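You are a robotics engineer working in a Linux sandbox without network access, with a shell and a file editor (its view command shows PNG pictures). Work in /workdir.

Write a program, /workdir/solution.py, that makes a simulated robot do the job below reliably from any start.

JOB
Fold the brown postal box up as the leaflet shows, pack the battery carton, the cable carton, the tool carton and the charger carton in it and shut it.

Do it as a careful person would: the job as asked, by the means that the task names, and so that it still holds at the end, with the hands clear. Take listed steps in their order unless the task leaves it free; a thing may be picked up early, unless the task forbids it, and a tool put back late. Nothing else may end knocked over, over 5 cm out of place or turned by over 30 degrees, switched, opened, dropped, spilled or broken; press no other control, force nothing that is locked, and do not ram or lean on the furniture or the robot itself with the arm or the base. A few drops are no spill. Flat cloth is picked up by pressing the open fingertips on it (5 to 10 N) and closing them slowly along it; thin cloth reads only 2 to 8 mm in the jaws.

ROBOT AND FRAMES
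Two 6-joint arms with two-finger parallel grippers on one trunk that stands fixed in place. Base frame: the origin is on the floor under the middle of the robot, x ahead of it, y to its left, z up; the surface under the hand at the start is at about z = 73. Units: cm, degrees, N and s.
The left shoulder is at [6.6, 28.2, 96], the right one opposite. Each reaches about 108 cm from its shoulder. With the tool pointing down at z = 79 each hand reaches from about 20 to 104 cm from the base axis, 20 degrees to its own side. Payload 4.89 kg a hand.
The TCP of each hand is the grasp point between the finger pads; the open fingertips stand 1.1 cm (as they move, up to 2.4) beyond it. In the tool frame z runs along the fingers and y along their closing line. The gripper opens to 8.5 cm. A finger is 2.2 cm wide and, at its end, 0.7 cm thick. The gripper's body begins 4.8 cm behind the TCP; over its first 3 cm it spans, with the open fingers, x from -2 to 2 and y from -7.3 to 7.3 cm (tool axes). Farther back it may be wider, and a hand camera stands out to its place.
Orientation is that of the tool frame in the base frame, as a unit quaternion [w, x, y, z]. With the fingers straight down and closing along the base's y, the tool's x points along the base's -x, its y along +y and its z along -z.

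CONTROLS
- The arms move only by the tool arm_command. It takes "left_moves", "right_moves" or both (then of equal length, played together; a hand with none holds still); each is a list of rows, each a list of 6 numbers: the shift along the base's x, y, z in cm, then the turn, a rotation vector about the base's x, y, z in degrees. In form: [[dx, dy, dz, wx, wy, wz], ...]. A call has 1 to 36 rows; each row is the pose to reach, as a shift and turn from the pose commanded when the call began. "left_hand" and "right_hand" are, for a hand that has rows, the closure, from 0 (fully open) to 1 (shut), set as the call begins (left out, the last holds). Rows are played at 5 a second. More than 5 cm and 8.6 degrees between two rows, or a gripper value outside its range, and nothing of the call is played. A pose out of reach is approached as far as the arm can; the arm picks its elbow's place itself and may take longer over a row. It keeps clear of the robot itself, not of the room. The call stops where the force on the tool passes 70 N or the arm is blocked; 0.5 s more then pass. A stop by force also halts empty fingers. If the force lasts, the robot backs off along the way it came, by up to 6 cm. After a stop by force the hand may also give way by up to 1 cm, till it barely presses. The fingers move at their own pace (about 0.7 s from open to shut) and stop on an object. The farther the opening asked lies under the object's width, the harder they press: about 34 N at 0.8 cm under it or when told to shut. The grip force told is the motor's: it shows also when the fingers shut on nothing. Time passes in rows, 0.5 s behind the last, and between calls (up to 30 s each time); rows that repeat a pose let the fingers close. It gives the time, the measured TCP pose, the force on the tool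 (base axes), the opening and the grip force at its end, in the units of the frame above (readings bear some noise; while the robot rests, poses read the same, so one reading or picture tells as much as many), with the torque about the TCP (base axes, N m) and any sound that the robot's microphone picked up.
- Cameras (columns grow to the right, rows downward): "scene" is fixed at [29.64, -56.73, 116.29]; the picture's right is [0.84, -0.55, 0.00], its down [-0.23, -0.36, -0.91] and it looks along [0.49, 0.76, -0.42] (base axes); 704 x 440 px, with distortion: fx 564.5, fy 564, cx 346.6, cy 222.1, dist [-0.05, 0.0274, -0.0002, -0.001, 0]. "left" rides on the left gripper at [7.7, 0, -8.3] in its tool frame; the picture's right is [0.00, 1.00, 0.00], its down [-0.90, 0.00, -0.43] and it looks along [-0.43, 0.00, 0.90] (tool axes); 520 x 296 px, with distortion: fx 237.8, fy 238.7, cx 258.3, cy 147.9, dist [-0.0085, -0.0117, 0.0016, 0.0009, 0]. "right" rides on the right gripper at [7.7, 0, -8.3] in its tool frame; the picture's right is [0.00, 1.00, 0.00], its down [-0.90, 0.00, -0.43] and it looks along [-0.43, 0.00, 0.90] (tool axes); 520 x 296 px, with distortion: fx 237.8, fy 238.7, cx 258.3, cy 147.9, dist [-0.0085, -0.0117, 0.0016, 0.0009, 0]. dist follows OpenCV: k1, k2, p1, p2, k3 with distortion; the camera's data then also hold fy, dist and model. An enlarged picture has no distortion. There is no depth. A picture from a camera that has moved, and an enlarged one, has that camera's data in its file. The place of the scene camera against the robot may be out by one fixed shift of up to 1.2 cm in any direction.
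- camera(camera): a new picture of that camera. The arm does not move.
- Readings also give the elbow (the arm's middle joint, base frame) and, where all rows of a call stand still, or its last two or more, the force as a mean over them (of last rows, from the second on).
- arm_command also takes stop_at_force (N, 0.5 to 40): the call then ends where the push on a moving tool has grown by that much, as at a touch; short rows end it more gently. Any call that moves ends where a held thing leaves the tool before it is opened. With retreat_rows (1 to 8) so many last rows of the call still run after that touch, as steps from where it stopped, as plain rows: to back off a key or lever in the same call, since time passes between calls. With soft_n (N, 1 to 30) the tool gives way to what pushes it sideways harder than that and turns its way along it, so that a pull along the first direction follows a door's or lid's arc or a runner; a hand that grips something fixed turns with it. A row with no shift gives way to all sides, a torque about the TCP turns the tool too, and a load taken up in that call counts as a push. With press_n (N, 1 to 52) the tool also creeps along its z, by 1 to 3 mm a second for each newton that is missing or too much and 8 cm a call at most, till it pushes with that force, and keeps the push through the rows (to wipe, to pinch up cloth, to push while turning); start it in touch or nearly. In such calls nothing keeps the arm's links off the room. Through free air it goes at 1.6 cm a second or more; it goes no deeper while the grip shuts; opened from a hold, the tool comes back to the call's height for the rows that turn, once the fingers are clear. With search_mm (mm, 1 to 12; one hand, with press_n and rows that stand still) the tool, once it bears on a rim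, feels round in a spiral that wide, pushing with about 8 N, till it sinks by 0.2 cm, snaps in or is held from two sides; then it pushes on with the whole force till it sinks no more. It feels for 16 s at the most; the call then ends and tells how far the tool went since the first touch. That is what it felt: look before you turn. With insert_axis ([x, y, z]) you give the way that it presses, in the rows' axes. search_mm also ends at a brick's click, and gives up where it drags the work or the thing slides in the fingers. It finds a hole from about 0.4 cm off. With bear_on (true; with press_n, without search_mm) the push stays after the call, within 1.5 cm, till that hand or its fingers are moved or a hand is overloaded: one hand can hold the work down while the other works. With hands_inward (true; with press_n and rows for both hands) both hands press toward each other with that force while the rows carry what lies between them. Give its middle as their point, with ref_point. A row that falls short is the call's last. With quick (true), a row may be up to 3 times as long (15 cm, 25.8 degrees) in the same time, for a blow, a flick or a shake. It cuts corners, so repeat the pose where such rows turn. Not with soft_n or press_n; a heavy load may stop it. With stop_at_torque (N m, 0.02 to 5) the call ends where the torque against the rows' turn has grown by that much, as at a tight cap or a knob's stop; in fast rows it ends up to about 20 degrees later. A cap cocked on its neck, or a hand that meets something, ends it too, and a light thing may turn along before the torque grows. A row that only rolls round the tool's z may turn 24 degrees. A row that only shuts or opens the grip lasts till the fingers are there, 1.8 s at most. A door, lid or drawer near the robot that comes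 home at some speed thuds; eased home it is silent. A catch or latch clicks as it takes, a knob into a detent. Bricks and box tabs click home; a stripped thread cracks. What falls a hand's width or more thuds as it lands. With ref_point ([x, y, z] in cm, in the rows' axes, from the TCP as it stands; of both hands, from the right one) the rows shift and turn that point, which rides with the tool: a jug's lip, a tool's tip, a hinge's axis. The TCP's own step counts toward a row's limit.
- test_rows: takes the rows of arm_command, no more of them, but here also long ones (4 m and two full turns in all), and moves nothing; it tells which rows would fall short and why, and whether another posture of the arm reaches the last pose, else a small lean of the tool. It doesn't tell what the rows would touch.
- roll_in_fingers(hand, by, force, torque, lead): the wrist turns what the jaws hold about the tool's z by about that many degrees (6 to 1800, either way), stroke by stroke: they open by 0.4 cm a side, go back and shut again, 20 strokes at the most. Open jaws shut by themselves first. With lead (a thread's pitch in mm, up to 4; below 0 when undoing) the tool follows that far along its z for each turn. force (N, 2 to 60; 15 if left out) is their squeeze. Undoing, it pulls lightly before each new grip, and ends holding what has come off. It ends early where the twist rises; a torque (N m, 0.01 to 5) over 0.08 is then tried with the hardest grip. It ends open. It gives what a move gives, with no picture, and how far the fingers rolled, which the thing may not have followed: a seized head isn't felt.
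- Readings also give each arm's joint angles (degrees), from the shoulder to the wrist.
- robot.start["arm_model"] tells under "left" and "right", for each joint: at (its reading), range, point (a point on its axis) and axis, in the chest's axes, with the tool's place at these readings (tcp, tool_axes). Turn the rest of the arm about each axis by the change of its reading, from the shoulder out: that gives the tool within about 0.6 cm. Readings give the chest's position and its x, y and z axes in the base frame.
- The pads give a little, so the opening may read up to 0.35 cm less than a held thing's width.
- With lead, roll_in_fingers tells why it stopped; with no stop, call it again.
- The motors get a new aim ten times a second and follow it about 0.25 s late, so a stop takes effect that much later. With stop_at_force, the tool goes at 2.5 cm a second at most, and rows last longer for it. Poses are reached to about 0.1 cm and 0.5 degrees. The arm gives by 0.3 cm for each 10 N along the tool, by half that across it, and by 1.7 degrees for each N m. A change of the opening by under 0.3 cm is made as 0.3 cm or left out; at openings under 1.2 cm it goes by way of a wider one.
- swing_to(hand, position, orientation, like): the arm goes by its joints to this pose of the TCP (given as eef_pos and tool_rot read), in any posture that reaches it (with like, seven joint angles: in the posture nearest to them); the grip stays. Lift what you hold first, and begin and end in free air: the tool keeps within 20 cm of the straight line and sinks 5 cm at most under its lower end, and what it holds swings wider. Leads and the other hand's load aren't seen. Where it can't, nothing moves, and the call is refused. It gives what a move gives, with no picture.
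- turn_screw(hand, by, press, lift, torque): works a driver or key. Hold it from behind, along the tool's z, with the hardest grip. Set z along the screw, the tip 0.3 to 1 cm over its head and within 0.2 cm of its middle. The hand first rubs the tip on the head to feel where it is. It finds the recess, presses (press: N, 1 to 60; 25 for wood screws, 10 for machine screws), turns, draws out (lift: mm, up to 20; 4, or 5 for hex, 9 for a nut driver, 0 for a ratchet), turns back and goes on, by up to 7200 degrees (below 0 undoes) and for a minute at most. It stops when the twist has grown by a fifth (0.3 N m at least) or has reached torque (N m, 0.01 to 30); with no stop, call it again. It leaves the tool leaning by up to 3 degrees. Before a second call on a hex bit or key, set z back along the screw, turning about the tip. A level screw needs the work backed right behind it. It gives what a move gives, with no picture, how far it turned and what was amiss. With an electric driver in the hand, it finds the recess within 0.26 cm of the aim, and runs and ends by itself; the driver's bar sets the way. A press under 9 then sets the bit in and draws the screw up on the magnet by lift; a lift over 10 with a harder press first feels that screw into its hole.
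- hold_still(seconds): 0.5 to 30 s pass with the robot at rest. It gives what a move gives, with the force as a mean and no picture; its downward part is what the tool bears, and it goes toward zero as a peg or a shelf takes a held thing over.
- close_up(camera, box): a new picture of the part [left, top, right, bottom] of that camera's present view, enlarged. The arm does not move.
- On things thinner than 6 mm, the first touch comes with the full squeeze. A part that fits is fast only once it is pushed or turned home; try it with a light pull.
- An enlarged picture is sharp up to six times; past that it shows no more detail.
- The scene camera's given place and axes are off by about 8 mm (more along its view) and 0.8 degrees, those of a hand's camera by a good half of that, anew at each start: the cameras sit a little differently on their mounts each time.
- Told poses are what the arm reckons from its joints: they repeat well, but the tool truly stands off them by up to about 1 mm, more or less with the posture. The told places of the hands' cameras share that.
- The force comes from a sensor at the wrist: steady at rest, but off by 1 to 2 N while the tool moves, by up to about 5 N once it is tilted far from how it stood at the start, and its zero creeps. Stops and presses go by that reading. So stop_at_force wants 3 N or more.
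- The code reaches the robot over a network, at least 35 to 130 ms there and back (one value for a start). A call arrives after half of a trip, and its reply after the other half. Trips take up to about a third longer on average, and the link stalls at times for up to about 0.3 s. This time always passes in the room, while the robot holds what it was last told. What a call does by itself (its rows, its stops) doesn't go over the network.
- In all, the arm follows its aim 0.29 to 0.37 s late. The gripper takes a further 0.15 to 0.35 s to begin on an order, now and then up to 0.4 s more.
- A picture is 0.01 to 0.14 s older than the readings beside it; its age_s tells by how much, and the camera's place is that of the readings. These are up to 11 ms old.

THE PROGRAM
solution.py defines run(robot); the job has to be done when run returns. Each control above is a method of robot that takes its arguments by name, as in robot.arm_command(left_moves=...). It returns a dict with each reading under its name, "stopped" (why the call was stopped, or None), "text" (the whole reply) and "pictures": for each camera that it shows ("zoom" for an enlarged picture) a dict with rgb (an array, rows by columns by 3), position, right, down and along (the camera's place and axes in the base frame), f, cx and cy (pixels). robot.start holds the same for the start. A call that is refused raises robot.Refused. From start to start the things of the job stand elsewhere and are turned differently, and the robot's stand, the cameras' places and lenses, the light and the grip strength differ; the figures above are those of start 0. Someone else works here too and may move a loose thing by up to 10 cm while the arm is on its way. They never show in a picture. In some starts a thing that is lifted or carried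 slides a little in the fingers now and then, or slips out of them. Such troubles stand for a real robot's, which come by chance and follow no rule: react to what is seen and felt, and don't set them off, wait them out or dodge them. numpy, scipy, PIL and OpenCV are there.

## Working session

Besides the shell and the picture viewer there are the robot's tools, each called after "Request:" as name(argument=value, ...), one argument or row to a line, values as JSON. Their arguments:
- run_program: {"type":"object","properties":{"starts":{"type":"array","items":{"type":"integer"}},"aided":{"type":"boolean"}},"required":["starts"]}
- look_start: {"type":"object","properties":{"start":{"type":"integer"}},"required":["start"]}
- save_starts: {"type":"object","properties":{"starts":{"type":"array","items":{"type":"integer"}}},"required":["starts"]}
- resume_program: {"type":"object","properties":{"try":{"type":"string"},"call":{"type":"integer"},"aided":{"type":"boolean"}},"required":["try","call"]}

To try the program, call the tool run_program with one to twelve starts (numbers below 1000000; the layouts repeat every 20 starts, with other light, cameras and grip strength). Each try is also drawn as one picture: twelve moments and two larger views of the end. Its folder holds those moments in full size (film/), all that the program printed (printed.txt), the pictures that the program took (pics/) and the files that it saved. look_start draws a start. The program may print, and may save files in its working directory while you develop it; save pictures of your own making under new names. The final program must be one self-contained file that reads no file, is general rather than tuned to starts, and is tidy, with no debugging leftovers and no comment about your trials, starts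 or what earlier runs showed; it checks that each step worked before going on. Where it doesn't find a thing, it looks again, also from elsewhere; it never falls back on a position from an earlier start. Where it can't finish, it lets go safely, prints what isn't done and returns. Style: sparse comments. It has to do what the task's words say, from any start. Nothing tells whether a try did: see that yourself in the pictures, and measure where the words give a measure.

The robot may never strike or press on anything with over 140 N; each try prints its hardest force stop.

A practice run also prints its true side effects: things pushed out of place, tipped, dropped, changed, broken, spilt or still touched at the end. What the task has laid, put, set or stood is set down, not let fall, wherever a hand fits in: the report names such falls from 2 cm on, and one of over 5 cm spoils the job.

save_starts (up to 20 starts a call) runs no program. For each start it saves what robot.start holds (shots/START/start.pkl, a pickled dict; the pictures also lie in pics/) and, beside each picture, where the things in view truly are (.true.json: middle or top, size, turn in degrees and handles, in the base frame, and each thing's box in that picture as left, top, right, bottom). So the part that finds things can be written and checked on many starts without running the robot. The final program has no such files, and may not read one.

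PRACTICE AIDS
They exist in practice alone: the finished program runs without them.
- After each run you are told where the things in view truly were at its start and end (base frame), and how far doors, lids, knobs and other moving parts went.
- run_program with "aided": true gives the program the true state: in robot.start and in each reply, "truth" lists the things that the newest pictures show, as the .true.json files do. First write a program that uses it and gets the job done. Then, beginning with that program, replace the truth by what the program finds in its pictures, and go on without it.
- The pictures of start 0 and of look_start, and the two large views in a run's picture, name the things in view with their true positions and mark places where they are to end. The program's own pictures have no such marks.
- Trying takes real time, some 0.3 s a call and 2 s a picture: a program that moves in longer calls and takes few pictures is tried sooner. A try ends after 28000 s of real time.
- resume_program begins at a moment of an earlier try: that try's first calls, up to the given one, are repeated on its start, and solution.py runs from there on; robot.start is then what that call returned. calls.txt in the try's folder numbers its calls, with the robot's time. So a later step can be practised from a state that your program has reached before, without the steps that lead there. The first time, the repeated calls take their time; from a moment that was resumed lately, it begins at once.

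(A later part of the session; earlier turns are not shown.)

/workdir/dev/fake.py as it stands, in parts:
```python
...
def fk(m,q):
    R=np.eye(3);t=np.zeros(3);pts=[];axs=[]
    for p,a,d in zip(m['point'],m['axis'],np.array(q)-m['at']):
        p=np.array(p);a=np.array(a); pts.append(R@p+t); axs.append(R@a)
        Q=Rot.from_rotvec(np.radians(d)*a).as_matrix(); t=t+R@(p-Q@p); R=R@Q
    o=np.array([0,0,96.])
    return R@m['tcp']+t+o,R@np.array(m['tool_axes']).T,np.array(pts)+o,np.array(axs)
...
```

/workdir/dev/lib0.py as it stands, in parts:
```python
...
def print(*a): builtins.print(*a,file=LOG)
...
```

```bash
cd /workdir; d=$(ls -d runs/* | tail -1); cat $d/log.txt; cat > tmp/fit.py <<EOF
import sys; sys.path.insert(0,'dev')
from fake import *
from scipy.optimize import nnls
np.set_printoptions(precision=2,suppress=True,linewidth=200)
m,data=pickle.load(open('$d/out.pkl','rb'))
A=[];b=[]
for h,tag,aim,pose,F,M,q in data:
    if tag==(0,0,.4): F0,M0=F,np.array(M)
    t,Q,pts,axs=fk(m[h],q); J=np.vstack([np.cross(axs,t-pts).T,axs.T])[:,[0,1,3,4,5,6]]
    tau=J.T@np.r_[F-F0,100*(M-M0)]
    e=np.r_[pose[0]-aim[0],Rot.from_matrix(pose[1]@aim[1].T).as_rotvec()]
    dq=np.linalg.solve(J,e); A.append(tau); b.append(dq)
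    print(h,e[:3],np.degrees(e[3:]),'tau',tau/100,'dq',dq*1000)
A=np.array(A);b=np.array(b); print('k Nm/rad',(A*A).sum(0)/(A*b).sum(0)/100)
EOF
python3 tmp/fit.py
```

```text
#2 t=6 (0, 0, 0.4): [71.2, -7.6, 73.1] -2.0 0  L [-0.5, 0.2, 1.1] 3.52 R [-0.1, -0.1, -0.5] 8.53
#3 t=8 (0, 0, 0.1): [71.2, -7.6, 73.1] -2.0 0  L [-0.5, 0.1, 1.0] 3.52 R [0.4, -0.3, -0.5] 8.53
#4 t=10 (0, 0, -0.1): [71.2, -7.6, 73.1] -2.0 0  L [-0.6, 0.0, 1.6] 3.52 R [0.2, 0.1, -0.5] 8.53
#5 t=12 (0, 0, -0.5): [71.2, -7.6, 73.1] -2.0 0  L [-2.5, 0.2, 8.7] 3.56 R [-0.1, -0.1, -0.2] 8.53
#6 t=14 (0, 0, -1): [71.4, -7.6, 73.1] -2.0 0  L [-3.2, 0.4, 19.5] 3.25 R [-0.2, -0.3, -0.4] 8.53
#7 t=16 (-0.3, 0, -1): [71.4, -7.6, 73.1] -2.0 0  L [0.7, -0.7, 17.1] 3.25 R [0.1, 0.0, -0.3] 8.53
#8 t=17 (-0.6, 0, -1): [71.3, -7.6, 73.1] -2.0 0  L [5.6, -0.3, 16.1] 3.32 R [0.1, -0.3, -0.5] 8.53
#9 t=19 (-0.3, 0.3, -1): [71.3, -7.6, 73.1] -2.0 0  L [-0.8, -6.4, 17.5] 3.2 R [0.0, -0.1, -0.5] 8.53
#10 t=21 (-0.3, -0.3, -1): [71.3, -7.7, 73.1] -2.0 0  L [-1.3, 7.2, 18.3] 3.28 R [0.1, -0.2, -0.2] 8.53
#11 t=22 (-0.4, 0, -1.5): [71.3, -7.7, 73.1] -2.0 0  L [-1.2, 0.3, 26.9] 3.32 R [-0.1, 0.0, -0.6] 8.53
#12 t=24 (-1, 0, -1.5): [71.1, -7.6, 73.1] -2.0 0  L [7.3, -1.7, 24.1] 3.4 R [-0.3, -0.4, -0.3] 8.53
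#13 t=26 (-1.5, 0, -1.5): [70.7, -7.5, 73.1] -2.0 0  L [7.5, 0.4, 23.7] 3.35 R [-0.1, -0.2, -0.5] 8.53
#14 t=28 (-2.5, 0, -1.5): [69.8, -7.5, 73.1] -2.0 0  L [7.7, 1.8, 23.1] 3.35 R [0.1, 0.0, -0.5] 8.53
#15 t=30 (-3.5, 0, -1.5): [68.8, -7.5, 73.1] -2.0 0  L [7.4, 2.2, 24.0] 3.35 R [0.3, 0.2, -0.4] 8.53
#16 t=31 : [68.7, -7.4, 73.1] -2.0 0  L [-0.7, -0.4, 0.6] 3.96 R [0.0, 0.2, -0.1] 8.53
#18 t=36 (0, 0, 0.4): [68.7, -7.4, 73.1] -2.0 0  L [-0.8, 0.0, 0.7] 3.96 R [0.3, 0.5, 0.2] 0.0
#19 t=38 (0, 0, 0.1): [68.7, -7.4, 73.1] -2.0 0  L [-0.7, 0.1, 0.4] 3.96 R [0.0, 0.3, -0.1] 0.0
#20 t=40 (0, 0, -0.1): [68.7, -7.4, 73.2] -2.0 0  L [-0.6, 0.1, 0.6] 3.96 R [0.4, 0.2, 1.9] 0.0
#21 t=42 (0, 0, -0.5): [68.7, -7.4, 73.2] -2.0 0  L [-0.7, 0.2, 0.5] 3.96 R [-3.0, 0.0, 11.3] 0.0
#22 t=43 (0, 0, -1): [68.7, -7.4, 73.2] -2.0 0  L [-0.7, 0.1, 0.5] 3.96 R [-5.4, -0.9, 20.3] 0.0
#23 t=45 (-0.3, 0, -1): [68.7, -7.4, 73.2] -2.0 0  L [-0.6, 0.1, 0.5] 3.96 R [-0.2, 1.0, 19.1] 0.0
#24 t=47 (-0.6, 0, -1): [68.7, -7.4, 73.2] -2.0 0  L [-0.7, -0.1, 0.6] 3.96 R [7.4, 0.7, 18.2] 0.0
#25 t=48 (-0.3, 0.3, -1): [68.7, -7.4, 73.2] -2.0 0  L [-0.9, 0.0, 0.6] 3.96 R [-0.8, -5.7, 19.4] 0.0
#26 t=50 (-0.3, -0.3, -1): [68.7, -7.4, 73.2] -2.0 0  L [-0.6, -0.2, 0.4] 3.96 R [-0.4, 6.3, 19.2] 0.0
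#27 t=52 (-0.4, 0, -1.5): [68.7, -7.4, 73.2] -2.0 0  L [-0.6, -0.1, 0.6] 3.96 R [-2.4, 0.4, 29.8] 0.0
#28 t=54 (-1, 0, -1.5): [68.5, -7.5, 73.2] -2.0 0  L [-0.9, 0.0, 0.5] 3.96 R [10.8, 0.6, 27.2] 0.0
#29 t=56 (-1.5, 0, -1.5): [68.1, -7.4, 73.2] -2.0 0  L [-0.8, 0.2, 0.5] 3.96 R [10.2, 0.4, 26.3] 0.0
#30 t=58 (-2.5, 0, -1.5): [67.1, -7.4, 73.2] -3.0 0  L [-0.8, 0.1, 0.6] 3.96 R [11.4, 0.6, 27.3] 0.0
#31 t=60 (-3.5, 0, -1.5): [66.2, -7.4, 73.2] -3.0 0  L [-0.7, 0.0, 0.8] 3.96 R [11.2, -0.1, 26.9] 0.0
#32 t=61 : [66.1, -7.4, 73.2] -3.0 0  L [-0.6, -0.2, 0.9] 3.96 R [-0.3, -0.3, -0.2] 0.48
left [ 0.07 -0.02  0.  ] [0.09 0.06 0.05] tau [0. 0. 0. 0. 0. 0.] dq [ 0.36  1.42 -4.01 -3.6   1.37  1.21]
left [ 0.09 -0.01  0.03] [0.09 0.06 0.05] tau [ 0.07  0.08  0.06 -0.03 -0.01 -0.01] dq [ 0.15  1.17 -4.52 -4.47  1.34  0.98]
left [ 0.07 -0.02  0.02] [0.09 0.06 0.05] tau [ 0.11 -0.34 -0.16  0.04 -0.07  0.  ] dq [ 0.36  1.09 -4.01 -3.93  1.37  1.21]
left [ 0.08 -0.02  0.39] [ 0.01 -0.02  0.07] tau [ 0.74 -5.3  -2.3   0.53 -0.82 -0.  ] dq [ 0.05 -4.82 -2.81 -6.87  0.46  1.34]
left [0.15 0.   0.88] [-0.4  -0.11  0.01] tau [  0.47 -12.47  -5.8    1.38  -1.79   0.09] dq [ -2.46 -11.73  -1.3   -9.8   -6.37  -1.65]
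left [ 0.27 -0.01  0.89] [-0.43 -0.76  0.07] tau [  0.05 -12.78  -7.78   2.55  -1.73   0.03] dq [ -1.92 -12.06   2.98   5.67  -3.23  -0.29]
left [ 0.39 -0.02  0.86] [-0.43 -0.92  0.1 ] tau [ -2.43 -12.73  -9.28   3.36  -0.99  -0.07] dq [ -2.04 -10.15   0.85   8.27  -2.35   0.13]
left [ 0.13 -0.27  0.88] [-0.84 -0.57 -0.22] tau [  4.27 -12.69  -7.7    2.52  -3.03  -0.08] dq [ -0.5  -10.4    1.59   3.76 -11.52  -3.04]
left [0.22 0.2  0.85] [ 0.01 -0.53  0.02] tau [ -4.1  -12.33  -6.17   1.72  -0.16  -0.05] dq [ -2.68 -13.59   2.54  -3.53   2.52  -3.01]
left [ 0.31 -0.09  1.33] [-0.51 -0.68  0.05] tau [  0.03 -19.02 -10.28   3.08  -2.48   0.03] dq [ -1.52 -17.31  -0.54  -3.87  -4.9    0.08]
left [ 0.58 -0.03  1.32] [-0.6  -1.58  0.09] tau [ -2.38 -19.45 -13.94   5.14  -1.93  -0.12] dq [ -2.48 -16.22   3.16  16.08  -1.7   -0.79]
left [0.58 0.04 1.32] [-0.52 -1.66  0.1 ] tau [ -3.27 -18.76 -13.47   5.    -1.47  -0.2 ] dq [ -2.83 -17.24   4.88  17.58   0.05  -1.14]
left [0.6  0.02 1.34] [-0.44 -1.74  0.12] tau [ -4.72 -18.46 -13.23   4.97  -0.96  -0.18] dq [ -2.14 -17.55   4.35  17.95   2.01  -0.4 ]
left [0.57 0.04 1.34] [-0.44 -1.74  0.12] tau [ -4.59 -18.65 -13.24   5.    -0.96  -0.22] dq [ -2.31 -18.38   5.62  18.3    2.14  -0.62]
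right [-0.03  0.03  0.01] [ 0.23 -0.   -0.19] tau [0. 0. 0. 0. 0. 0.] dq [-1.02 -0.92  1.7   1.15 -3.98  2.32]
right [-0.02  0.04  0.01] [ 0.23 -0.   -0.19] tau [-0.07  0.06  0.2  -0.06  0.   -0.  ] dq [-0.88 -0.71  1.27  0.94 -3.98  2.45]
right [-0.04  0.04  0.06] [ 0.11 -0.   -0.19] tau [-0.07 -1.   -0.43  0.09 -0.01  0.01] dq [-0.13 -1.67  1.33 -0.15 -1.99  3.2 ]
right [-0.04  0.05  0.44] [ 0.11 -0.   -0.19] tau [ 0.12 -6.65 -2.54  0.36  0.13 -0.  ] dq [ 0.02 -7.99  0.37 -7.43 -1.99  3.35]
right [-0.04  0.05  0.93] [ 0.11 -0.12 -0.19] tau [  0.3  -11.98  -4.39   0.48   0.14  -0.01] dq [  0.09 -16.64   0.91 -13.56  -1.81   3.42]
right [0.25 0.03 0.93] [ 0.22 -0.35 -0.19] tau [  0.13 -12.49  -6.97   1.85  -0.04   0.02] dq [ -1.12 -13.15  -4.74 -11.55  -3.42   2.23]
right [ 0.43 -0.    0.96] [ 0.22 -0.69 -0.19] tau [ -1.41 -13.24 -10.47   3.6    0.17   0.02] dq [ -1.56 -12.23  -5.57  -5.48  -2.87   1.81]
right [ 0.14 -0.27  0.96] [-0.23 -0.23 -0.19] tau [ -3.89 -12.29  -6.36   1.49   1.65  -0.  ] dq [ -2.68 -15.56  -1.96 -13.92   4.36   0.63]
right [0.16 0.3  0.96] [ 0.45 -0.35 -0.19] tau [  3.39 -12.48  -7.1    1.89  -1.43   0.07] dq [  1.62 -14.31  -3.35 -10.93  -7.4    5.  ]
right [0.25 0.01 1.44] [ 0.22 -0.35 -0.19] tau [  0.46 -18.78  -9.56   2.19  -0.11   0.03] dq [ -1.47 -21.93  -5.59 -21.18  -3.43   1.88]
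right [ 0.65 -0.01  1.44] [ 0.33 -1.15 -0.08] tau [ -1.93 -20.11 -15.85   5.47   0.1    0.03] dq [ -2.48 -18.9   -6.7   -5.15  -4.18  -1.07]
right [ 0.68 -0.03  1.43] [ 0.33 -1.15 -0.19] tau [ -2.   -19.28 -15.29   5.34   0.15   0.03] dq [ -2.74 -18.5   -7.49  -5.53  -4.14   0.67]
right [ 0.64 -0.03  1.42] [ 0.33 -1.15 -0.08] tau [ -2.19 -19.49 -15.69   5.4    0.19   0.03] dq [ -2.89 -19.5   -5.97  -5.01  -4.15  -1.49]
right [ 0.68 -0.01  1.43] [ 0.21 -1.15 -0.08] tau [ -2.44 -19.17 -15.64   5.47   0.35   0.05] dq [ -1.88 -19.19  -7.87  -6.77  -2.07  -0.52]
k Nm/rad [1711.29 1013.23 7390.   2646.62  452.23  148.9 ]
```

```bash
cd /workdir && ls -la . src dev runs tmp | head -120
```

```text
.:
total 60
drwxr-xr-x  9 agent agent  4096 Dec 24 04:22 .
drwxr-xr-x 22 root  root   4096 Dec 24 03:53 ..
drwxr-xr-x  2 agent agent  4096 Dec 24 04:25 dev
drwxr-xr-x  2 agent agent  4096 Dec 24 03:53 pics
drwxr-xr-x 16 agent agent  4096 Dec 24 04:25 runs
drwxr-xr-x 22 agent agent  4096 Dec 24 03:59 shots
-rw-r--r--  1 agent agent 18141 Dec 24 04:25 solution.py
drwxr-xr-x  2 agent agent  4096 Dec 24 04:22 src
drwxr-xr-x  3 agent agent  4096 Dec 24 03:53 start0
drwxr-xr-x  2 agent agent  4096 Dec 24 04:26 tmp

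dev:
total 52
drwxr-xr-x 2 agent agent 4096 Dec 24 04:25 .
drwxr-xr-x 9 agent agent 4096 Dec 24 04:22 ..
-rw-r--r-- 1 agent agent 2737 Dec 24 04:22 aid.py
-rw-r--r-- 1 agent agent 1214 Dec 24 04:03 e1.py
-rw-r--r-- 1 agent agent 1373 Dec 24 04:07 e2.py
-rw-r--r-- 1 agent agent 1291 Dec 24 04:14 e3.py
-rw-r--r-- 1 agent agent 1143 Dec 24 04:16 e4.py
-rw-r--r-- 1 agent agent 4989 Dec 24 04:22 fake.py
-rw-r--r-- 1 agent agent 4502 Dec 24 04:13 lib0.py
-rw-r--r-- 1 agent agent 1562 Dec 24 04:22 t1.py
-rw-r--r-- 1 agent agent  835 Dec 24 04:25 t2.py

runs:
total 64
drwxr-xr-x 16 agent agent 4096 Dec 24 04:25 .
drwxr-xr-x  9 agent agent 4096 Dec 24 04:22 ..
drwxr-xr-x  4 agent agent 4096 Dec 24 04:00 002_start2
drwxr-xr-x  4 agent agent 4096 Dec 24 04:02 003_start2
drwxr-xr-x  4 agent agent 4096 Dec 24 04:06 004_start3
drwxr-xr-x  4 agent agent 4096 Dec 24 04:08 005_start3
drwxr-xr-x  4 agent agent 4096 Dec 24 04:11 006_start3
drwxr-xr-x  4 agent agent 4096 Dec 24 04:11 006_start9
drwxr-xr-x  4 agent agent 4096 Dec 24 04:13 007_start3
drwxr-xr-x  4 agent agent 4096 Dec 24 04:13 007_start9
drwxr-xr-x  4 agent agent 4096 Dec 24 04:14 008_start3
drwxr-xr-x  4 agent agent 4096 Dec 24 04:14 008_start9
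drwxr-xr-x  4 agent agent 4096 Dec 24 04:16 009_start9
drwxr-xr-x  4 agent agent 4096 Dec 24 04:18 010_start9
drwxr-xr-x  4 agent agent 4096 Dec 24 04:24 011_start11
drwxr-xr-x  4 agent agent 4096 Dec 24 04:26 012_start10

src:
total 28
drwxr-xr-x 2 agent agent 4096 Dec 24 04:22 .
drwxr-xr-x 9 agent agent 4096 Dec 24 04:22 ..
-rw-r--r-- 1 agent agent 8653 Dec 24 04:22 a_core.py
-rw-r--r-- 1 agent agent 5916 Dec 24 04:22 d_fold.py

tmp:
total 217336
drwxr-xr-x 2 agent agent      4096 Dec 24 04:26 .
drwxr-xr-x 9 agent agent      4096 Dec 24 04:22 ..
-rw-r--r-- 1 agent agent   2404565 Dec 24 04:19 a.png
-rw-r--r-- 1 agent agent   3418185 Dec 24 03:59 all0a.png
-rw-r--r-- 1 agent agent   3412796 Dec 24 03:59 all0b.png
-rw-r--r-- 1 agent agent   3220108 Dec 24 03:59 all1a.png
-rw-r--r-- 1 agent agent   3355735 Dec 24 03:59 all1b.png
-rw-r--r-- 1 agent agent   1944408 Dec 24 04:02 b.png
-rw-r--r-- 1 agent agent       688 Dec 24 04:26 fit.py
-rw-r--r-- 1 agent agent       835 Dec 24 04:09 g.py
-rw-r--r-- 1 agent agent      2216 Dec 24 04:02 geo.py
-rw-r--r-- 1 agent agent      3173 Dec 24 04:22 log.txt
-rw-r--r-- 1 agent agent 204747526 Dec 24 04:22 rec.pkl
-rw-r--r-- 1 agent agent      1195 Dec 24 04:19 top.py
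```

```bash
cd /workdir && cat src/a_core.py src/d_fold.py
```

```text
"""Folds the postal box, packs the four cartons and shuts the lid.

Box frame: u across the box, away from the robot; v from the front wall to the lid;
z up from the table; the origin is the middle of the bottom. Units: cm, degrees, N.
"""
import cv2
import numpy as np
from scipy.optimize import least_squares
from scipy.spatial.transform import Rotation

U, V, Z = np.eye(3)
HANDS = ("left", "right")
TABLE_Z = 73.0
CARD = 0.3
OPEN = 8.52


class Failed(Exception):
    """A step did not work and could not be put right."""


def unit(a):
    a = np.asarray(a, float)
    return a / np.linalg.norm(a)


def sin(degrees):
    return np.sin(np.radians(degrees))


def cos(degrees):
    return np.cos(np.radians(degrees))


def turn(axis, degrees):
    return Rotation.from_rotvec(np.radians(degrees) * np.asarray(axis, float)).as_matrix()


def rotvec(matrix):
    return np.degrees(Rotation.from_matrix(matrix).as_rotvec())


def tool_axes(fingers, camera_side):
    z = unit(fingers)
    x = unit(camera_side - z * np.dot(camera_side, z))
    return np.column_stack([x, np.cross(z, x), z])


def leaning(toward, degrees, camera_side=-U):
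    """Tool axes with the fingers down and the wrist leaning to a level direction."""
    return turn(np.cross(Z, unit(toward)), degrees) @ tool_axes(-Z, camera_side)


def steps(start, end, size):
    return np.linspace(start, end, int(np.ceil(abs(end - start) / size)) + 1)


def fingertip_reach(width):
    """How far the fingertips stand beyond the TCP at this opening."""
    return np.sqrt(5.75 ** 2 - (width / 2 - 0.57) ** 2) - 3.32


def tip_corners(width=0.0):
    return np.array([[x, y * (width / 2 + 0.7), fingertip_reach(width)]
                     for x in (-1.1, 1.1) for y in (-1, 1)])


def tips_at(u, v, z, axes, width=0.0):
    """Pose with the middle of the fingertips over (u, v) and their lowest point at z."""
    corners = tip_corners(width) @ axes.T
    middle = corners.mean(0)
    return np.array([u - middle[0], v - middle[1], z - corners[:, 2].min()]), axes


def shifted(pose, by):
    return pose[0] + by, pose[1]


def at_height(pose, z):
    return np.array([pose[0][0], pose[0][1], z]), pose[1]


class Panel:
    """A panel of the flat blank; `out` points from its crease to its free edge."""

    def __init__(self, parent, crease, out, outline):
        self.parent = parent
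        self.crease = np.array([*crease, CARD / 2])
        self.out = np.asarray(out, float)
        self.outline = np.array([[u, v, CARD / 2] for u, v in outline])


def both_halves(half):
    return half + [(-u, v) for u, v in reversed(half)]


def blank_panels():
    panels = {
        "bottom": Panel(None, (0, 0), V, both_halves([(8.65, -8.16), (8.65, 8.16)])),
        "front wall": Panel("bottom", (0, -8.16), -V, both_halves([(8.7, -8.16), (8.7, -13.07)])),
        "wall top": Panel("front wall", (0, -13.07), -V, both_halves([(8.35, -13.07), (8.35, -13.76)])),
        "inner wall": Panel("wall top", (0, -13.76), -V, both_halves(
            [(8.35, -13.76), (8.0, -18.33), (6.5, -18.33), (6.2, -18.58), (3.3, -18.58), (3.0, -18.33)])),
        "back wall": Panel("bottom", (0, 8.16), V, both_halves([(8.7, 8.16), (8.7, 13.06)])),
        "lid": Panel("back wall", (0, 13.06), V, both_halves([(8.19, 13.06), (8.19, 28.35)])),
        "flap": Panel("lid", (0, 28.35), V, both_halves([(7.7, 28.35), (6.6, 32.4)])),
    }
    for name, s in (("near", -1), ("far", 1)):
        def add(part, parent, crease, out, outline):
            panels[f"{name} {part}"] = Panel(parent, (s * crease[0], crease[1]), out,
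                                             [(s * u, v) for u, v in outline])
        add("side", "bottom", (8.65, 0), s * U, [(8.65, -7.82), (13.55, -7.82), (13.55, 7.82), (8.65, 7.82)])
        add("front ear", f"{name} side", (8.65, -7.82), -V,
            [(8.95, -7.82), (13.3, -7.82), (13.3, -12.0), (12.2, -13.7), (8.95, -13.7)])
        add("back ear", f"{name} side", (8.65, 7.82), V,
            [(8.95, 7.82), (13.3, 7.82), (13.3, 11.5), (12.3, 13.35), (8.95, 13.35)])
        add("wing", "lid", (8.19, 0), s * U,
            [(8.19, 13.65), (9.2, 13.9), (10.7, 15.2), (11.7, 16.8), (12.25, 18.1), (12.25, 26.05), (8.19, 27.65)])
    return panels


PANELS = blank_panels()


def panel_frames(angles):
    """For each panel (R, t), taking its flat points to where they are with these folds."""
    frames = {}
    for name, panel in PANELS.items():
        rot, shift = frames.get(panel.parent, (np.eye(3), np.zeros(3)))
        fold = turn(np.cross(panel.out, Z), angles.get(name, 0.0))
        frames[name] = rot @ fold, shift + rot @ (panel.crease - fold @ panel.crease)
    return frames


class Crease:
    """The arc of one panel, with the panels that carry it folded by `angles`."""

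    def __init__(self, name, angles=None):
        panel = PANELS[name]
        rot, shift = panel_frames(angles or {})[panel.parent]
        self.origin, self.out, self.up = rot @ panel.crease + shift, rot @ panel.out, rot @ Z

    def along(self, angle):
        return cos(angle) * self.out + sin(angle) * self.up

    def normal(self, angle):
        return self.along(angle + 90)

    def outside(self, angle, radius):
        return self.origin + radius * self.along(angle) - CARD / 2 * self.normal(angle)


class BoxFrame:
    """Where the box lies. `side` is 1 with the lid to the robot's left, -1 to its right."""

    def __init__(self, x, y, yaw, side, z=TABLE_Z):
        self.origin, self.yaw, self.side = np.array([x, y, z], float), yaw, side
        self.axes = turn(Z, yaw) @ np.diag([1, side, 1])

    def to_world(self, points):
        return np.asarray(points) @ self.axes.T + self.origin

    def to_box(self, points):
        return (np.asarray(points) - self.origin) @ self.axes

    def world_pose(self, pose):
        return self.to_world(pose[0]), self.axes @ pose[1] @ np.diag([1, self.side, 1])

    def box_pose(self, pose):
        return self.to_box(pose[0]), self.axes.T @ pose[1] @ np.diag([1, self.side, 1])


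class Arms:
    """Plays lists of absolute poses (position, axes) and keeps the newest readings."""

    def __init__(self, robot):
        self.robot = robot
        self.reading = robot.start
        self.aim = {hand: self.pose(hand) for hand in HANDS}
        self.heard = ""

    def pose(self, hand):
        w, x, y, z = self.reading[f"{hand}_tool_rot"]
        return np.array(self.reading[f"{hand}_eef_pos"]), Rotation.from_quat([x, y, z, w]).as_matrix()

    def force(self, hand):
        return np.array(self.reading.get(f"{hand}_mean force", self.reading[f"{hand}_ft_force"]))

    def width(self, hand):
        return self.reading[f"{hand}_grip_width"]

    def _rows(self, paths, step, rest):
        rows = {hand: [] for hand in paths}
        last = {hand: self.aim[hand] for hand in paths}
        for i in range(max(map(len, paths.values()))):
            goals = {hand: path[min(i, len(path) - 1)] for hand, path in paths.items()}
            legs = {hand: (goal[0] - last[hand][0], rotvec(goal[1] @ last[hand][1].T))
                    for hand, goal in goals.items()}
            count = int(max(max(np.linalg.norm(shift) / step, np.linalg.norm(spin) / 8.3)
                            for shift, spin in legs.values())) + 1
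            for hand, (shift, spin) in legs.items():
                rows[hand] += [(last[hand][0] + shift * k / count, turn(spin, k / count) @ last[hand][1])
                               for k in range(1, count + 1)]
            last = goals
        return {hand: poses + poses[-1:] * rest for hand, poses in rows.items()}

    def move(self, paths, widths=None, step=4.5, rest=0):
        """Both paths advance waypoint by waypoint; `rest` rows stand still at the end."""
        rows = self._rows(paths, step, rest)
        grips = {f"{hand}_hand": float(np.clip(1 - width / OPEN, 0, 1)) for hand, width in (widths or {}).items()}
        for first in range(0, max(map(len, rows.values())), 36):
            part = {hand: poses[first:first + 36] for hand, poses in rows.items()}
            moves = {f"{hand}_moves": [np.r_[p - self.aim[hand][0], rotvec(axes @ self.aim[hand][1].T)].tolist()
                                       for p, axes in poses] for hand, poses in part.items()}
            self.reading = self.robot.arm_command(**moves, **grips)
            self.heard += str(self.reading.get("sound", ""))
            if self.reading["stopped"]:
                self.aim = {hand: self.pose(hand) for hand in HANDS}
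                raise Failed(f"a move was stopped: {self.reading['stopped']}")
            self.aim.update({hand: poses[-1] for hand, poses in part.items()})


CLEAR = 11.0
SIDE, WING, FLAP, FRONT, BACK = 4.9, 4.06, 4.05, 10.17, 24.24
UPRIGHT = {"near side": 90, "far side": 90}


class Folder:
    """The folding moves. `front` and `rear` are the hands at those ends of the blank."""

    def __init__(self, arms, box):
        self.arms, self.box = arms, box
        self.rear, self.front = HANDS if box.side > 0 else HANDS[::-1]
        self.held = {}

    def aim(self, hand):
        return self.box.box_pose(self.arms.aim[hand])

    def force(self, hand):
        return self.arms.force(hand) @ self.box.axes

    def move(self, paths, widths=None, **how):
        self.arms.move({hand: [self.box.world_pose(pose) for pose in path] for hand, path in paths.items()},
                       widths, **how)

    def travel(self, goals, widths=None, height=CLEAR):
        """Up, across and down to each goal."""
        paths = {}
        for hand, goal in goals.items():
            here = self.aim(hand)
            paths[hand] = [at_height(here, max(height, here[0][2])), at_height(goal, max(height, goal[0][2])), goal]
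        self.move(paths, widths)

    def pressing(self, hand, pose, newtons):
        """The aim at which the arm's give makes it press straight down on a touch pose."""
        shoulder = self.box.to_box([6.0, 42.0 if hand == "left" else -42.0, 0])
        outward = unit((pose[0] - shoulder) * [1, 1, 0])
        return shifted(pose, -newtons * (0.033 * Z + 0.0095 * outward))

    @staticmethod
    def hold_pose(v, end, width, lean=25):
        return tips_at(0, v, CARD, leaning(end * V, lean, end * V), width)

    def hold(self, hand, pose, newtons=40):
        self.move({hand: [shifted(pose, 0.2 * Z), pose, self.pressing(hand, pose, newtons)]}, step=0.8, rest=1)
        self.held[hand] = pose

    def let_go(self, hand):
        pose = self.held.pop(hand)
        self.move({hand: [pose, shifted(pose, 1.0 * Z)]}, step=0.8)

    @staticmethod
    def edge_pose(crease, point, axes):
        """Pose with the shut fingertips' leading lower edge at a point."""
        lead = np.sign(axes[:, 0] @ -crease.out) * 1.1
        return point - axes @ [lead, 0, fingertip_reach(0)], axes

    def pry(self, hand, name, length, offset, camera_side, overlap, angle):
        """Lifts a flat panel by pressing on its cut edge and following the arc."""
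        crease, axes = Crease(name), tool_axes(-Z, camera_side)

        def at(a, inward):
            return self.edge_pose(crease, crease.outside(a, length - inward) + offset, axes)

        self.travel({hand: shifted(at(0, -0.5), 0.8 * Z)}, {hand: 0})
        self.move({hand: [at(0, -0.4), at(0, -0.4), at(0, 0), at(0, overlap), at(0, overlap)]
                   + [at(a, overlap * (1 - 0.3 * a / angle)) for a in steps(0, angle, 25 / length)]}, step=0.7)
        self.log("pried")
        self.move({hand: [at(0.7 * angle, 0.3 * overlap), at(0.45 * angle, 0), at(0.3 * angle, -0.6)]}, step=0.8)

    def push_pose(self, crease, length, offset, axes, angle, drop=1.0):
        """The flank of the shut fingers on a panel's outside, their tips `drop` past its edge."""
        normal = crease.normal(angle)
        if axes[:, 2] @ normal < 0:
            point = crease.outside(angle, length) + drop * axes[:, 2]
        else:
            point = crease.outside(angle, length - drop) - 0.7 * abs(axes[:, 1] @ normal) * normal
        return self.edge_pose(crease, point + offset, axes)

    def overbend(self, hand, name, length, offset, camera_side, start, angle):
        crease = Crease(name)
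        axes = leaning(crease.out, 15, camera_side)
        arc = [self.push_pose(crease, length, offset, axes, a) for a in steps(start, angle, 9)]
        back = [self.push_pose(crease, length, offset, axes, a) for a in steps(angle, angle - 65, 16)]
        self.move({hand: [shifted(arc[0], 0.8 * crease.out)] + arc + arc[-1:] * 2}, step=2.5)
        self.log("bent")
        self.move({hand: back})

    def fold_ear(self, hand, name, angle):
        crease = Crease(name, UPRIGHT)

        def at(a):
            axes = leaning(-crease.normal(max(a, 12)), 8, -crease.normal(max(a, 12)))
            point = crease.outside(a, 4.2) + 1.4 * Z
            return point - axes @ [-1.1, 0, fingertip_reach(0)], axes

        self.travel({hand: at(-22)}, {hand: 0})
        self.move({hand: [at(a) for a in steps(-14, angle, 8)]}, rest=2)
        self.log("ear bent")
        self.move({hand: [at(a) for a in steps(angle, 78, 8)]})

    def roll_front(self):
        hand, crease = self.front, Crease("front wall")
        self.pry(hand, "front wall", FRONT, 0 * U, -V, 0.35, 30)
        axes = tool_axes(-Z, -U)
        width = 6.0

        def inner_tip(v, z, w=width):
            return tips_at(0, v - w / 2, z, axes, w)

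        lean = leaning(-V, 20, -V)
        arc = [self.push_pose(crease, FRONT, 0 * U, lean, a, 1.0 + a / 60) for a in steps(11, 90, 7)]
        self.move({hand: [shifted(arc[0], -V)] + arc + arc[-1:]}, step=2.5)
        self.log("front up")
        self.move({hand: arc[-1:3:-2]})
        start = crease.outside(35, 8.8)
        self.move({hand: [inner_tip(start[1] - 3.5, start[2])]}, {hand: width})
        path = [inner_tip(p[1] - 1.6, p[2]) for p in (crease.outside(a, 8.8) for a in steps(45, 90, 9))]
        path += [inner_tip(-8.16 + 4.0 * sin(a) - 0.15 * cos(a) - 0.7 * min(1, (100 - a) / 30), 5.06 + 4.0 * cos(a) + 0.15 * sin(a))
                 for a in steps(10, 90, 10)]
        self.move({hand: path})
        self.log("top over")
        for a, w in ((20, 6.0), (35, 4.6), (50, 3.5), (65, 2.6), (78, 1.8), (90, 1.0), (90, 0.5)):
            self.move({hand: [inner_tip(-7.46 + 3.7 * cos(a) + 0.15 * sin(a) - max(0, 1 - w) / 2, 5.06 - 3.7 * sin(a) + 0.15 * cos(a), w)]},
                      {hand: w}, step=0.6)
            self.log(f"inner {a}")
        self.move({hand: [inner_tip(-6.3, 1.5, 3.0)]}, {hand: 3.0}, rest=2)
        self.log("released")
```

```bash
cd /workdir && cat dev/aid.py dev/t1.py dev/fake.py
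```

```text
import builtins, pickle, time
LOG=open("log.txt","w",buffering=1)
def dbg(*a): builtins.print(*a,file=LOG)
np.set_printoptions(precision=2,suppress=True,linewidth=200)
SH={'left side':'Ls','right side':'Rs','left front ear':'LFe','right front ear':'RFe','left back ear':'LBe','right back ear':'RBe','front wall':'F','wall top':'T','inner wall':'I','back wall':'B','lid':'Lid','left lid wing':'Lw','right lid wing':'Rw','lid flap':'Fl'}
class Spy:
    def __init__(s,robot):
        s._r=robot; s.start=robot.start; s.Refused=robot.Refused; s.n=0; s.T={}; s.last=robot.start; s.note(robot.start); s.prev={}; s.rec=[]; s.sounds=[]
        global SPY; SPY=s
    def note(s,r):
        t=r.get('truth',[]); t=t.get('things',[]) if isinstance(t,dict) else t
        for x in t: s.T[x['name']]=x; x['n']=s.n
    def __getattr__(s,name):
        def f(**kw):
            r=getattr(s._r,name)(**kw); s.n+=1; s.note(r)
            if 'left_eef_pos' in r: s.last=r
            if name=='arm_command': s.sounds+=[f'#{s.n} '+l[:110] for l in r['text'].split('\n') if not l.startswith(('left','right','chest','clock','stops so'))]
            with open('rec.pkl','ab') as fh: pickle.dump((s.n,name,kw,r),fh)
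            return r
        return f
    def state(s,tag=''):
        b=s.T.get('brown postal box')
        a={v:round(s.T['brown postal box '+k]['now']) for k,v in SH.items() if 'brown postal box '+k in s.T}
        ch=' '.join(f'{k}={v}' for k,v in a.items() if abs(v-s.prev.get(k,0))>1)
        s.prev.update({k:v for k,v in a.items() if abs(v-s.prev.get(k,0))>1})
        L=s.last
        dbg(f"#{s.n} t={L['clock']:.0f} {tag}:",*((b['centre'],b['yaw'],b['tilt']) if b else ()),ch,'L',L['left_ft_force'],L['left_grip_width'],'R',L['right_ft_force'],L['right_grip_width'],*s.sounds); s.sounds=[]
    def box(s):
        b=s.T['brown postal box']; c=np.array(b['centre'][:2]); yaw=b['yaw']
        side=1 if abs(yaw)<90 else -1
        names={'left':'near','right':'far'}
        ang={}; piv={}
        for k in SH:
            t=s.T.get('brown postal box '+k)
            if t is None: continue
            n=k.replace('left','near').replace('right','far').replace('lid wing','wing').replace('lid flap','flap')
            ang[n]=t['now']
            if t['n']==b['n'] and not k.startswith(('left','right')) or t['n']==b['n'] and k.endswith('side'): piv[n]=t['pivot']
        fr=panel_frames(ang)
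        A=np.array([[0,0]]+[(fr[n][0]@PANELS[n].crease+fr[n][1])[:2] for n in piv]); Bm=np.array([c]+[piv[n][:2] for n in piv])
        r=least_squares(lambda p:np.r_[(A@turn(Z,p[2])[:2,:2].T+p[:2]-Bm).ravel(),(p[2]-yaw)*.1],[*c,yaw]).x
        return BoxFrame(r[0],r[1],(r[2]+90)%180-90,side)
Folder.log=lambda self,tag='': SPY.state(tag)
def run(robot):
    robot=Spy(robot); arms=Arms(robot); f=Folder(arms,robot.box())
    def relocate():
        robot.camera(camera='scene'); old=f.box; f.box=robot.box()
        f.held={h:f.box.box_pose(old.world_pose(p)) for h,p in f.held.items()}
    hp=f.hold_pose(3.5,1,3.5)
    f.travel({f.rear:shifted(hp,Z),f.front:tips_at(-12,-10,10,tool_axes(-Z,-U))},{f.rear:3.5,f.front:0})
    f.hold(f.rear,hp,12); f.log('hold')
    hp2=shifted(hp,-5.5*U)
    f.move({f.rear:[f.pressing(f.rear,hp2,12)]},step=1); f.log('drag'); f.held[f.rear]=hp2
    f.let_go(f.rear); relocate()
    f.hold(f.rear,hp); f.log('hold')
    for n in ('near side','far side'):
        f.pry(f.front,n,SIDE,0*V,-U,0.6,48); f.log('rest')
        f.overbend(f.front,n,SIDE,-5.5*V,-U,21,141); f.log('rest')
    relocate()
    for n in ('near front ear','far front ear'):
        f.fold_ear(f.front,n,141); f.log('rest')
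    hf=f.hold_pose(-12,-1,3.5); hf=tips_at(0,-11.5,CARD,leaning(-V,20,-V),5)
    f.travel({f.front:shifted(hf,Z)},{f.front:5}); f.hold(f.front,hf,20); f.let_go(f.rear); f.log('swap')
    f.travel({f.rear:tips_at(0,10,9,tool_axes(-Z,-U))})
    for n in ('near back ear','far back ear'):
        f.fold_ear(f.rear,n,146); f.log('rest')
    f.let_go(f.front); relocate()
    f.travel({f.rear:tips_at(0,10,9,tool_axes(-Z,-U)),f.front:tips_at(0,-20,6,tool_axes(-Z,-V))})
    f.travel({f.rear:shifted(hp,Z)},{f.rear:3.5}); f.hold(f.rear,hp); f.log('hold')
    f.roll_front()
    f.travel({f.front:tips_at(0,-14,14,tool_axes(-Z,-U))}); robot.camera(camera=f.front); f.log('end')
"""kinematic dry run: clearance between hands/arms, table and leaflet; joint ranges"""
import sys,pickle,json,numpy as np,importlib.util,os
from scipy.spatial.transform import Rotation as Rot
from scipy.spatial import cKDTree
def boxpts(c,h,R=np.eye(3),s=.6):
    g=[np.linspace(-a,a,max(2,int(2*a/s)+2)) for a in h]
    P=np.stack(np.meshgrid(*g),-1).reshape(-1,3); P=P[(np.abs(np.abs(P)-h)<1e-6).any(1)]
    return P@R.T+c
def link(a,b,hx,r):
    a=np.array([0,*a]);b=np.array([0,*b]);d=b-a;L=np.linalg.norm(d);d/=L
    return boxpts((a+b)/2,np.array([hx,r,L/2+r*.8]),np.column_stack([[1,0,0],np.cross(d,[1,0,0]),d]))
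_c={}
def hand(w):
    w=round(w,1)
    if w in _c: return _c[w]
    tip=np.sqrt(5.75**2-(w/2-.57)**2)-3.32; yf=w/2+.75; zf=tip-4.45
    th=np.arctan2(yf-1.32,zf+7.75)-np.arctan2(3.7,4.4)
    dy,dz=3.15*np.cos(th)-.41*np.sin(th),-3.15*np.sin(th)-.41*np.cos(th)
    H=[boxpts([0,w/2+.35,tip-1.875],np.array([1.1,.35,1.875])),link((w/2+.95,tip-.9),(w/2+2.6,tip-5.1),.9,.35),link((w/2+2.55,tip-5.1),(3.06+dy,-8.35+dz),1.35,.55),link((yf,zf),(1.32,-7.75),1.95,.6)]
    H=np.vstack(H); H=np.vstack([H,H*[1,-1,1]])
    a=np.linspace(0,6.28,40)
    cyl=np.array([[r*np.cos(t),r*np.sin(t),z] for z,r in [(z,3.3) for z in np.arange(-6.3,-9,-.7)]+[(z,4.1) for z in np.arange(-9,-30.5,-.7)] for t in a])
    _c[w]=np.vstack([H,cyl,boxpts([8.1,0,-10],np.array([2.1,2.2,1.8])),boxpts([5,0,-11.5],np.array([1.5,1,.8])),boxpts([-4.5,0,-10.3],np.array([1.1,1.7,2.4]))]); return _c[w]
def fk(m,q):
    R=np.eye(3);t=np.zeros(3);pts=[];axs=[]
    for p,a,d in zip(m['point'],m['axis'],np.array(q)-m['at']):
        p=np.array(p);a=np.array(a); pts.append(R@p+t); axs.append(R@a)
        Q=Rot.from_rotvec(np.radians(d)*a).as_matrix(); t=t+R@(p-Q@p); R=R@Q
    o=np.array([0,0,96.])
    return R@m['tcp']+t+o,R@np.array(m['tool_axes']).T,np.array(pts)+o,np.array(axs)
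def ik(m,q,p,R):
    q=np.array(q,float)
    for i in range(20):
        t,Q,pts,axs=fk(m,q); e=np.r_[p-t,30*Rot.from_matrix(R@Q.T).as_rotvec()]
        if np.linalg.norm(e)<.02: break
        J=np.vstack([np.cross(axs,t-pts).T,30*axs.T]); q+=np.degrees(np.linalg.solve(J.T@J+.5*np.eye(7),J.T@e))
    return q,np.linalg.norm(e),pts
class Fake:
    class Refused(Exception): pass
    def __init__(s,n,leaf=None):
        s.start=pickle.load(open(f'/workdir/shots/{n}/start.pkl','rb')); T={}
        for c in ('scene','left','right'):
            for t in json.load(open(f'/workdir/shots/{n}/pics/000_{c}.true.json'))['things']: T[t['name']]=t
        s.start['truth']=list(T.values()); s.m=s.start['arm_model']; s.q={h:s.m[h]['at'] for h in s.m}
        s.p={h:(np.array(s.start[h+'_eef_pos']),np.diag([-1.,1,-1])) for h in s.m}; s.w={h:8.52 for h in s.m}; s.t=0; s.n=0
        s.leaf=T['brown postal box']['centre'][0]+20.5; s.lines=[]
    def reply(s):
        r=dict(s.start); r['clock']=s.t; r['text']=''
        for h in s.m:
            x,y,z,w=Rot.from_matrix(s.p[h][1]).as_quat(); r[h+'_eef_pos']=list(s.p[h][0]); r[h+'_tool_rot']=[w,x,y,z]; r[h+'_grip_width']=s.w[h]; r[h+'_joint angles']=list(s.q[h])
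        return r
    def camera(s,**k): return s.reply()
    close_up=hold_still=camera
    def arm_command(s,**k):
        s.n+=1; p0=dict(s.p); N=max(len(k.get(h+'_moves',[])) for h in s.m); assert N<=36
        for h in s.m:
            if h+'_hand' in k: s.w[h]=8.52*(1-k[h+'_hand'])
        hh=lf=aa=99; bad=set()
        for i in range(N):
            C={};A={}
            for h in s.m:
                if h+'_moves' in k:
                    r=np.array(k[h+'_moves'][i]); new=(p0[h][0]+r[:3],Rot.from_rotvec(np.radians(r[3:])).as_matrix()@p0[h][1])
                    assert np.linalg.norm(new[0]-s.p[h][0])<=5 and np.degrees(Rot.from_matrix(new[1]@s.p[h][1].T).magnitude())<=8.6
                    s.p[h]=new
                s.q[h],e,pts=ik(s.m[h],s.q[h],*s.p[h]); rg=np.array(s.m[h]['range'])
                if e>.1: bad.add(h+' reach')
                for j in (0,1,3,4,5,6):
                    if not rg[j,0]+5<=s.q[h][j]<=rg[j,1]-5: bad.add(f'{h} j{j}')
                C[h]=hand(s.w[h])@s.p[h][1].T+s.p[h][0]
                w3=s.p[h][0]-24.2*s.p[h][1][:,2]
                A[h]=np.vstack([np.linspace(a,b,8) for a,b in ((pts[3],pts[4]),(pts[4],pts[5]),(pts[5],w3))])
                X=C[h][C[h][:,2]<100]
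                if len(X): lf=min(lf,((s.leaf+(X[:,2]-73)*.55-X[:,0])*.87).min())
            hh=min(hh,cKDTree(C['left']).query(C['right'][::2],distance_upper_bound=9)[0].min())
            aa=min(aa,cKDTree(A['left']).query(A['right'])[0].min()-10)
        s.t+=N*.2+.7
        if hh<3 or lf<2 or aa<3 or bad: print(f'call {s.n} t={s.t:.0f} hands {hh:.1f} arms {aa:.1f} leaflet {lf:.1f}',*bad)
        return s.reply()
if __name__=='__main__':
    os.chdir('/workdir/tmp')
    sp=importlib.util.spec_from_file_location('sol','/workdir/solution.py'); m=importlib.util.module_from_spec(sp); sp.loader.exec_module(m)
    r=Fake(int(sys.argv[1])); m.run(r); print('calls',r.n,'time',r.t)
```

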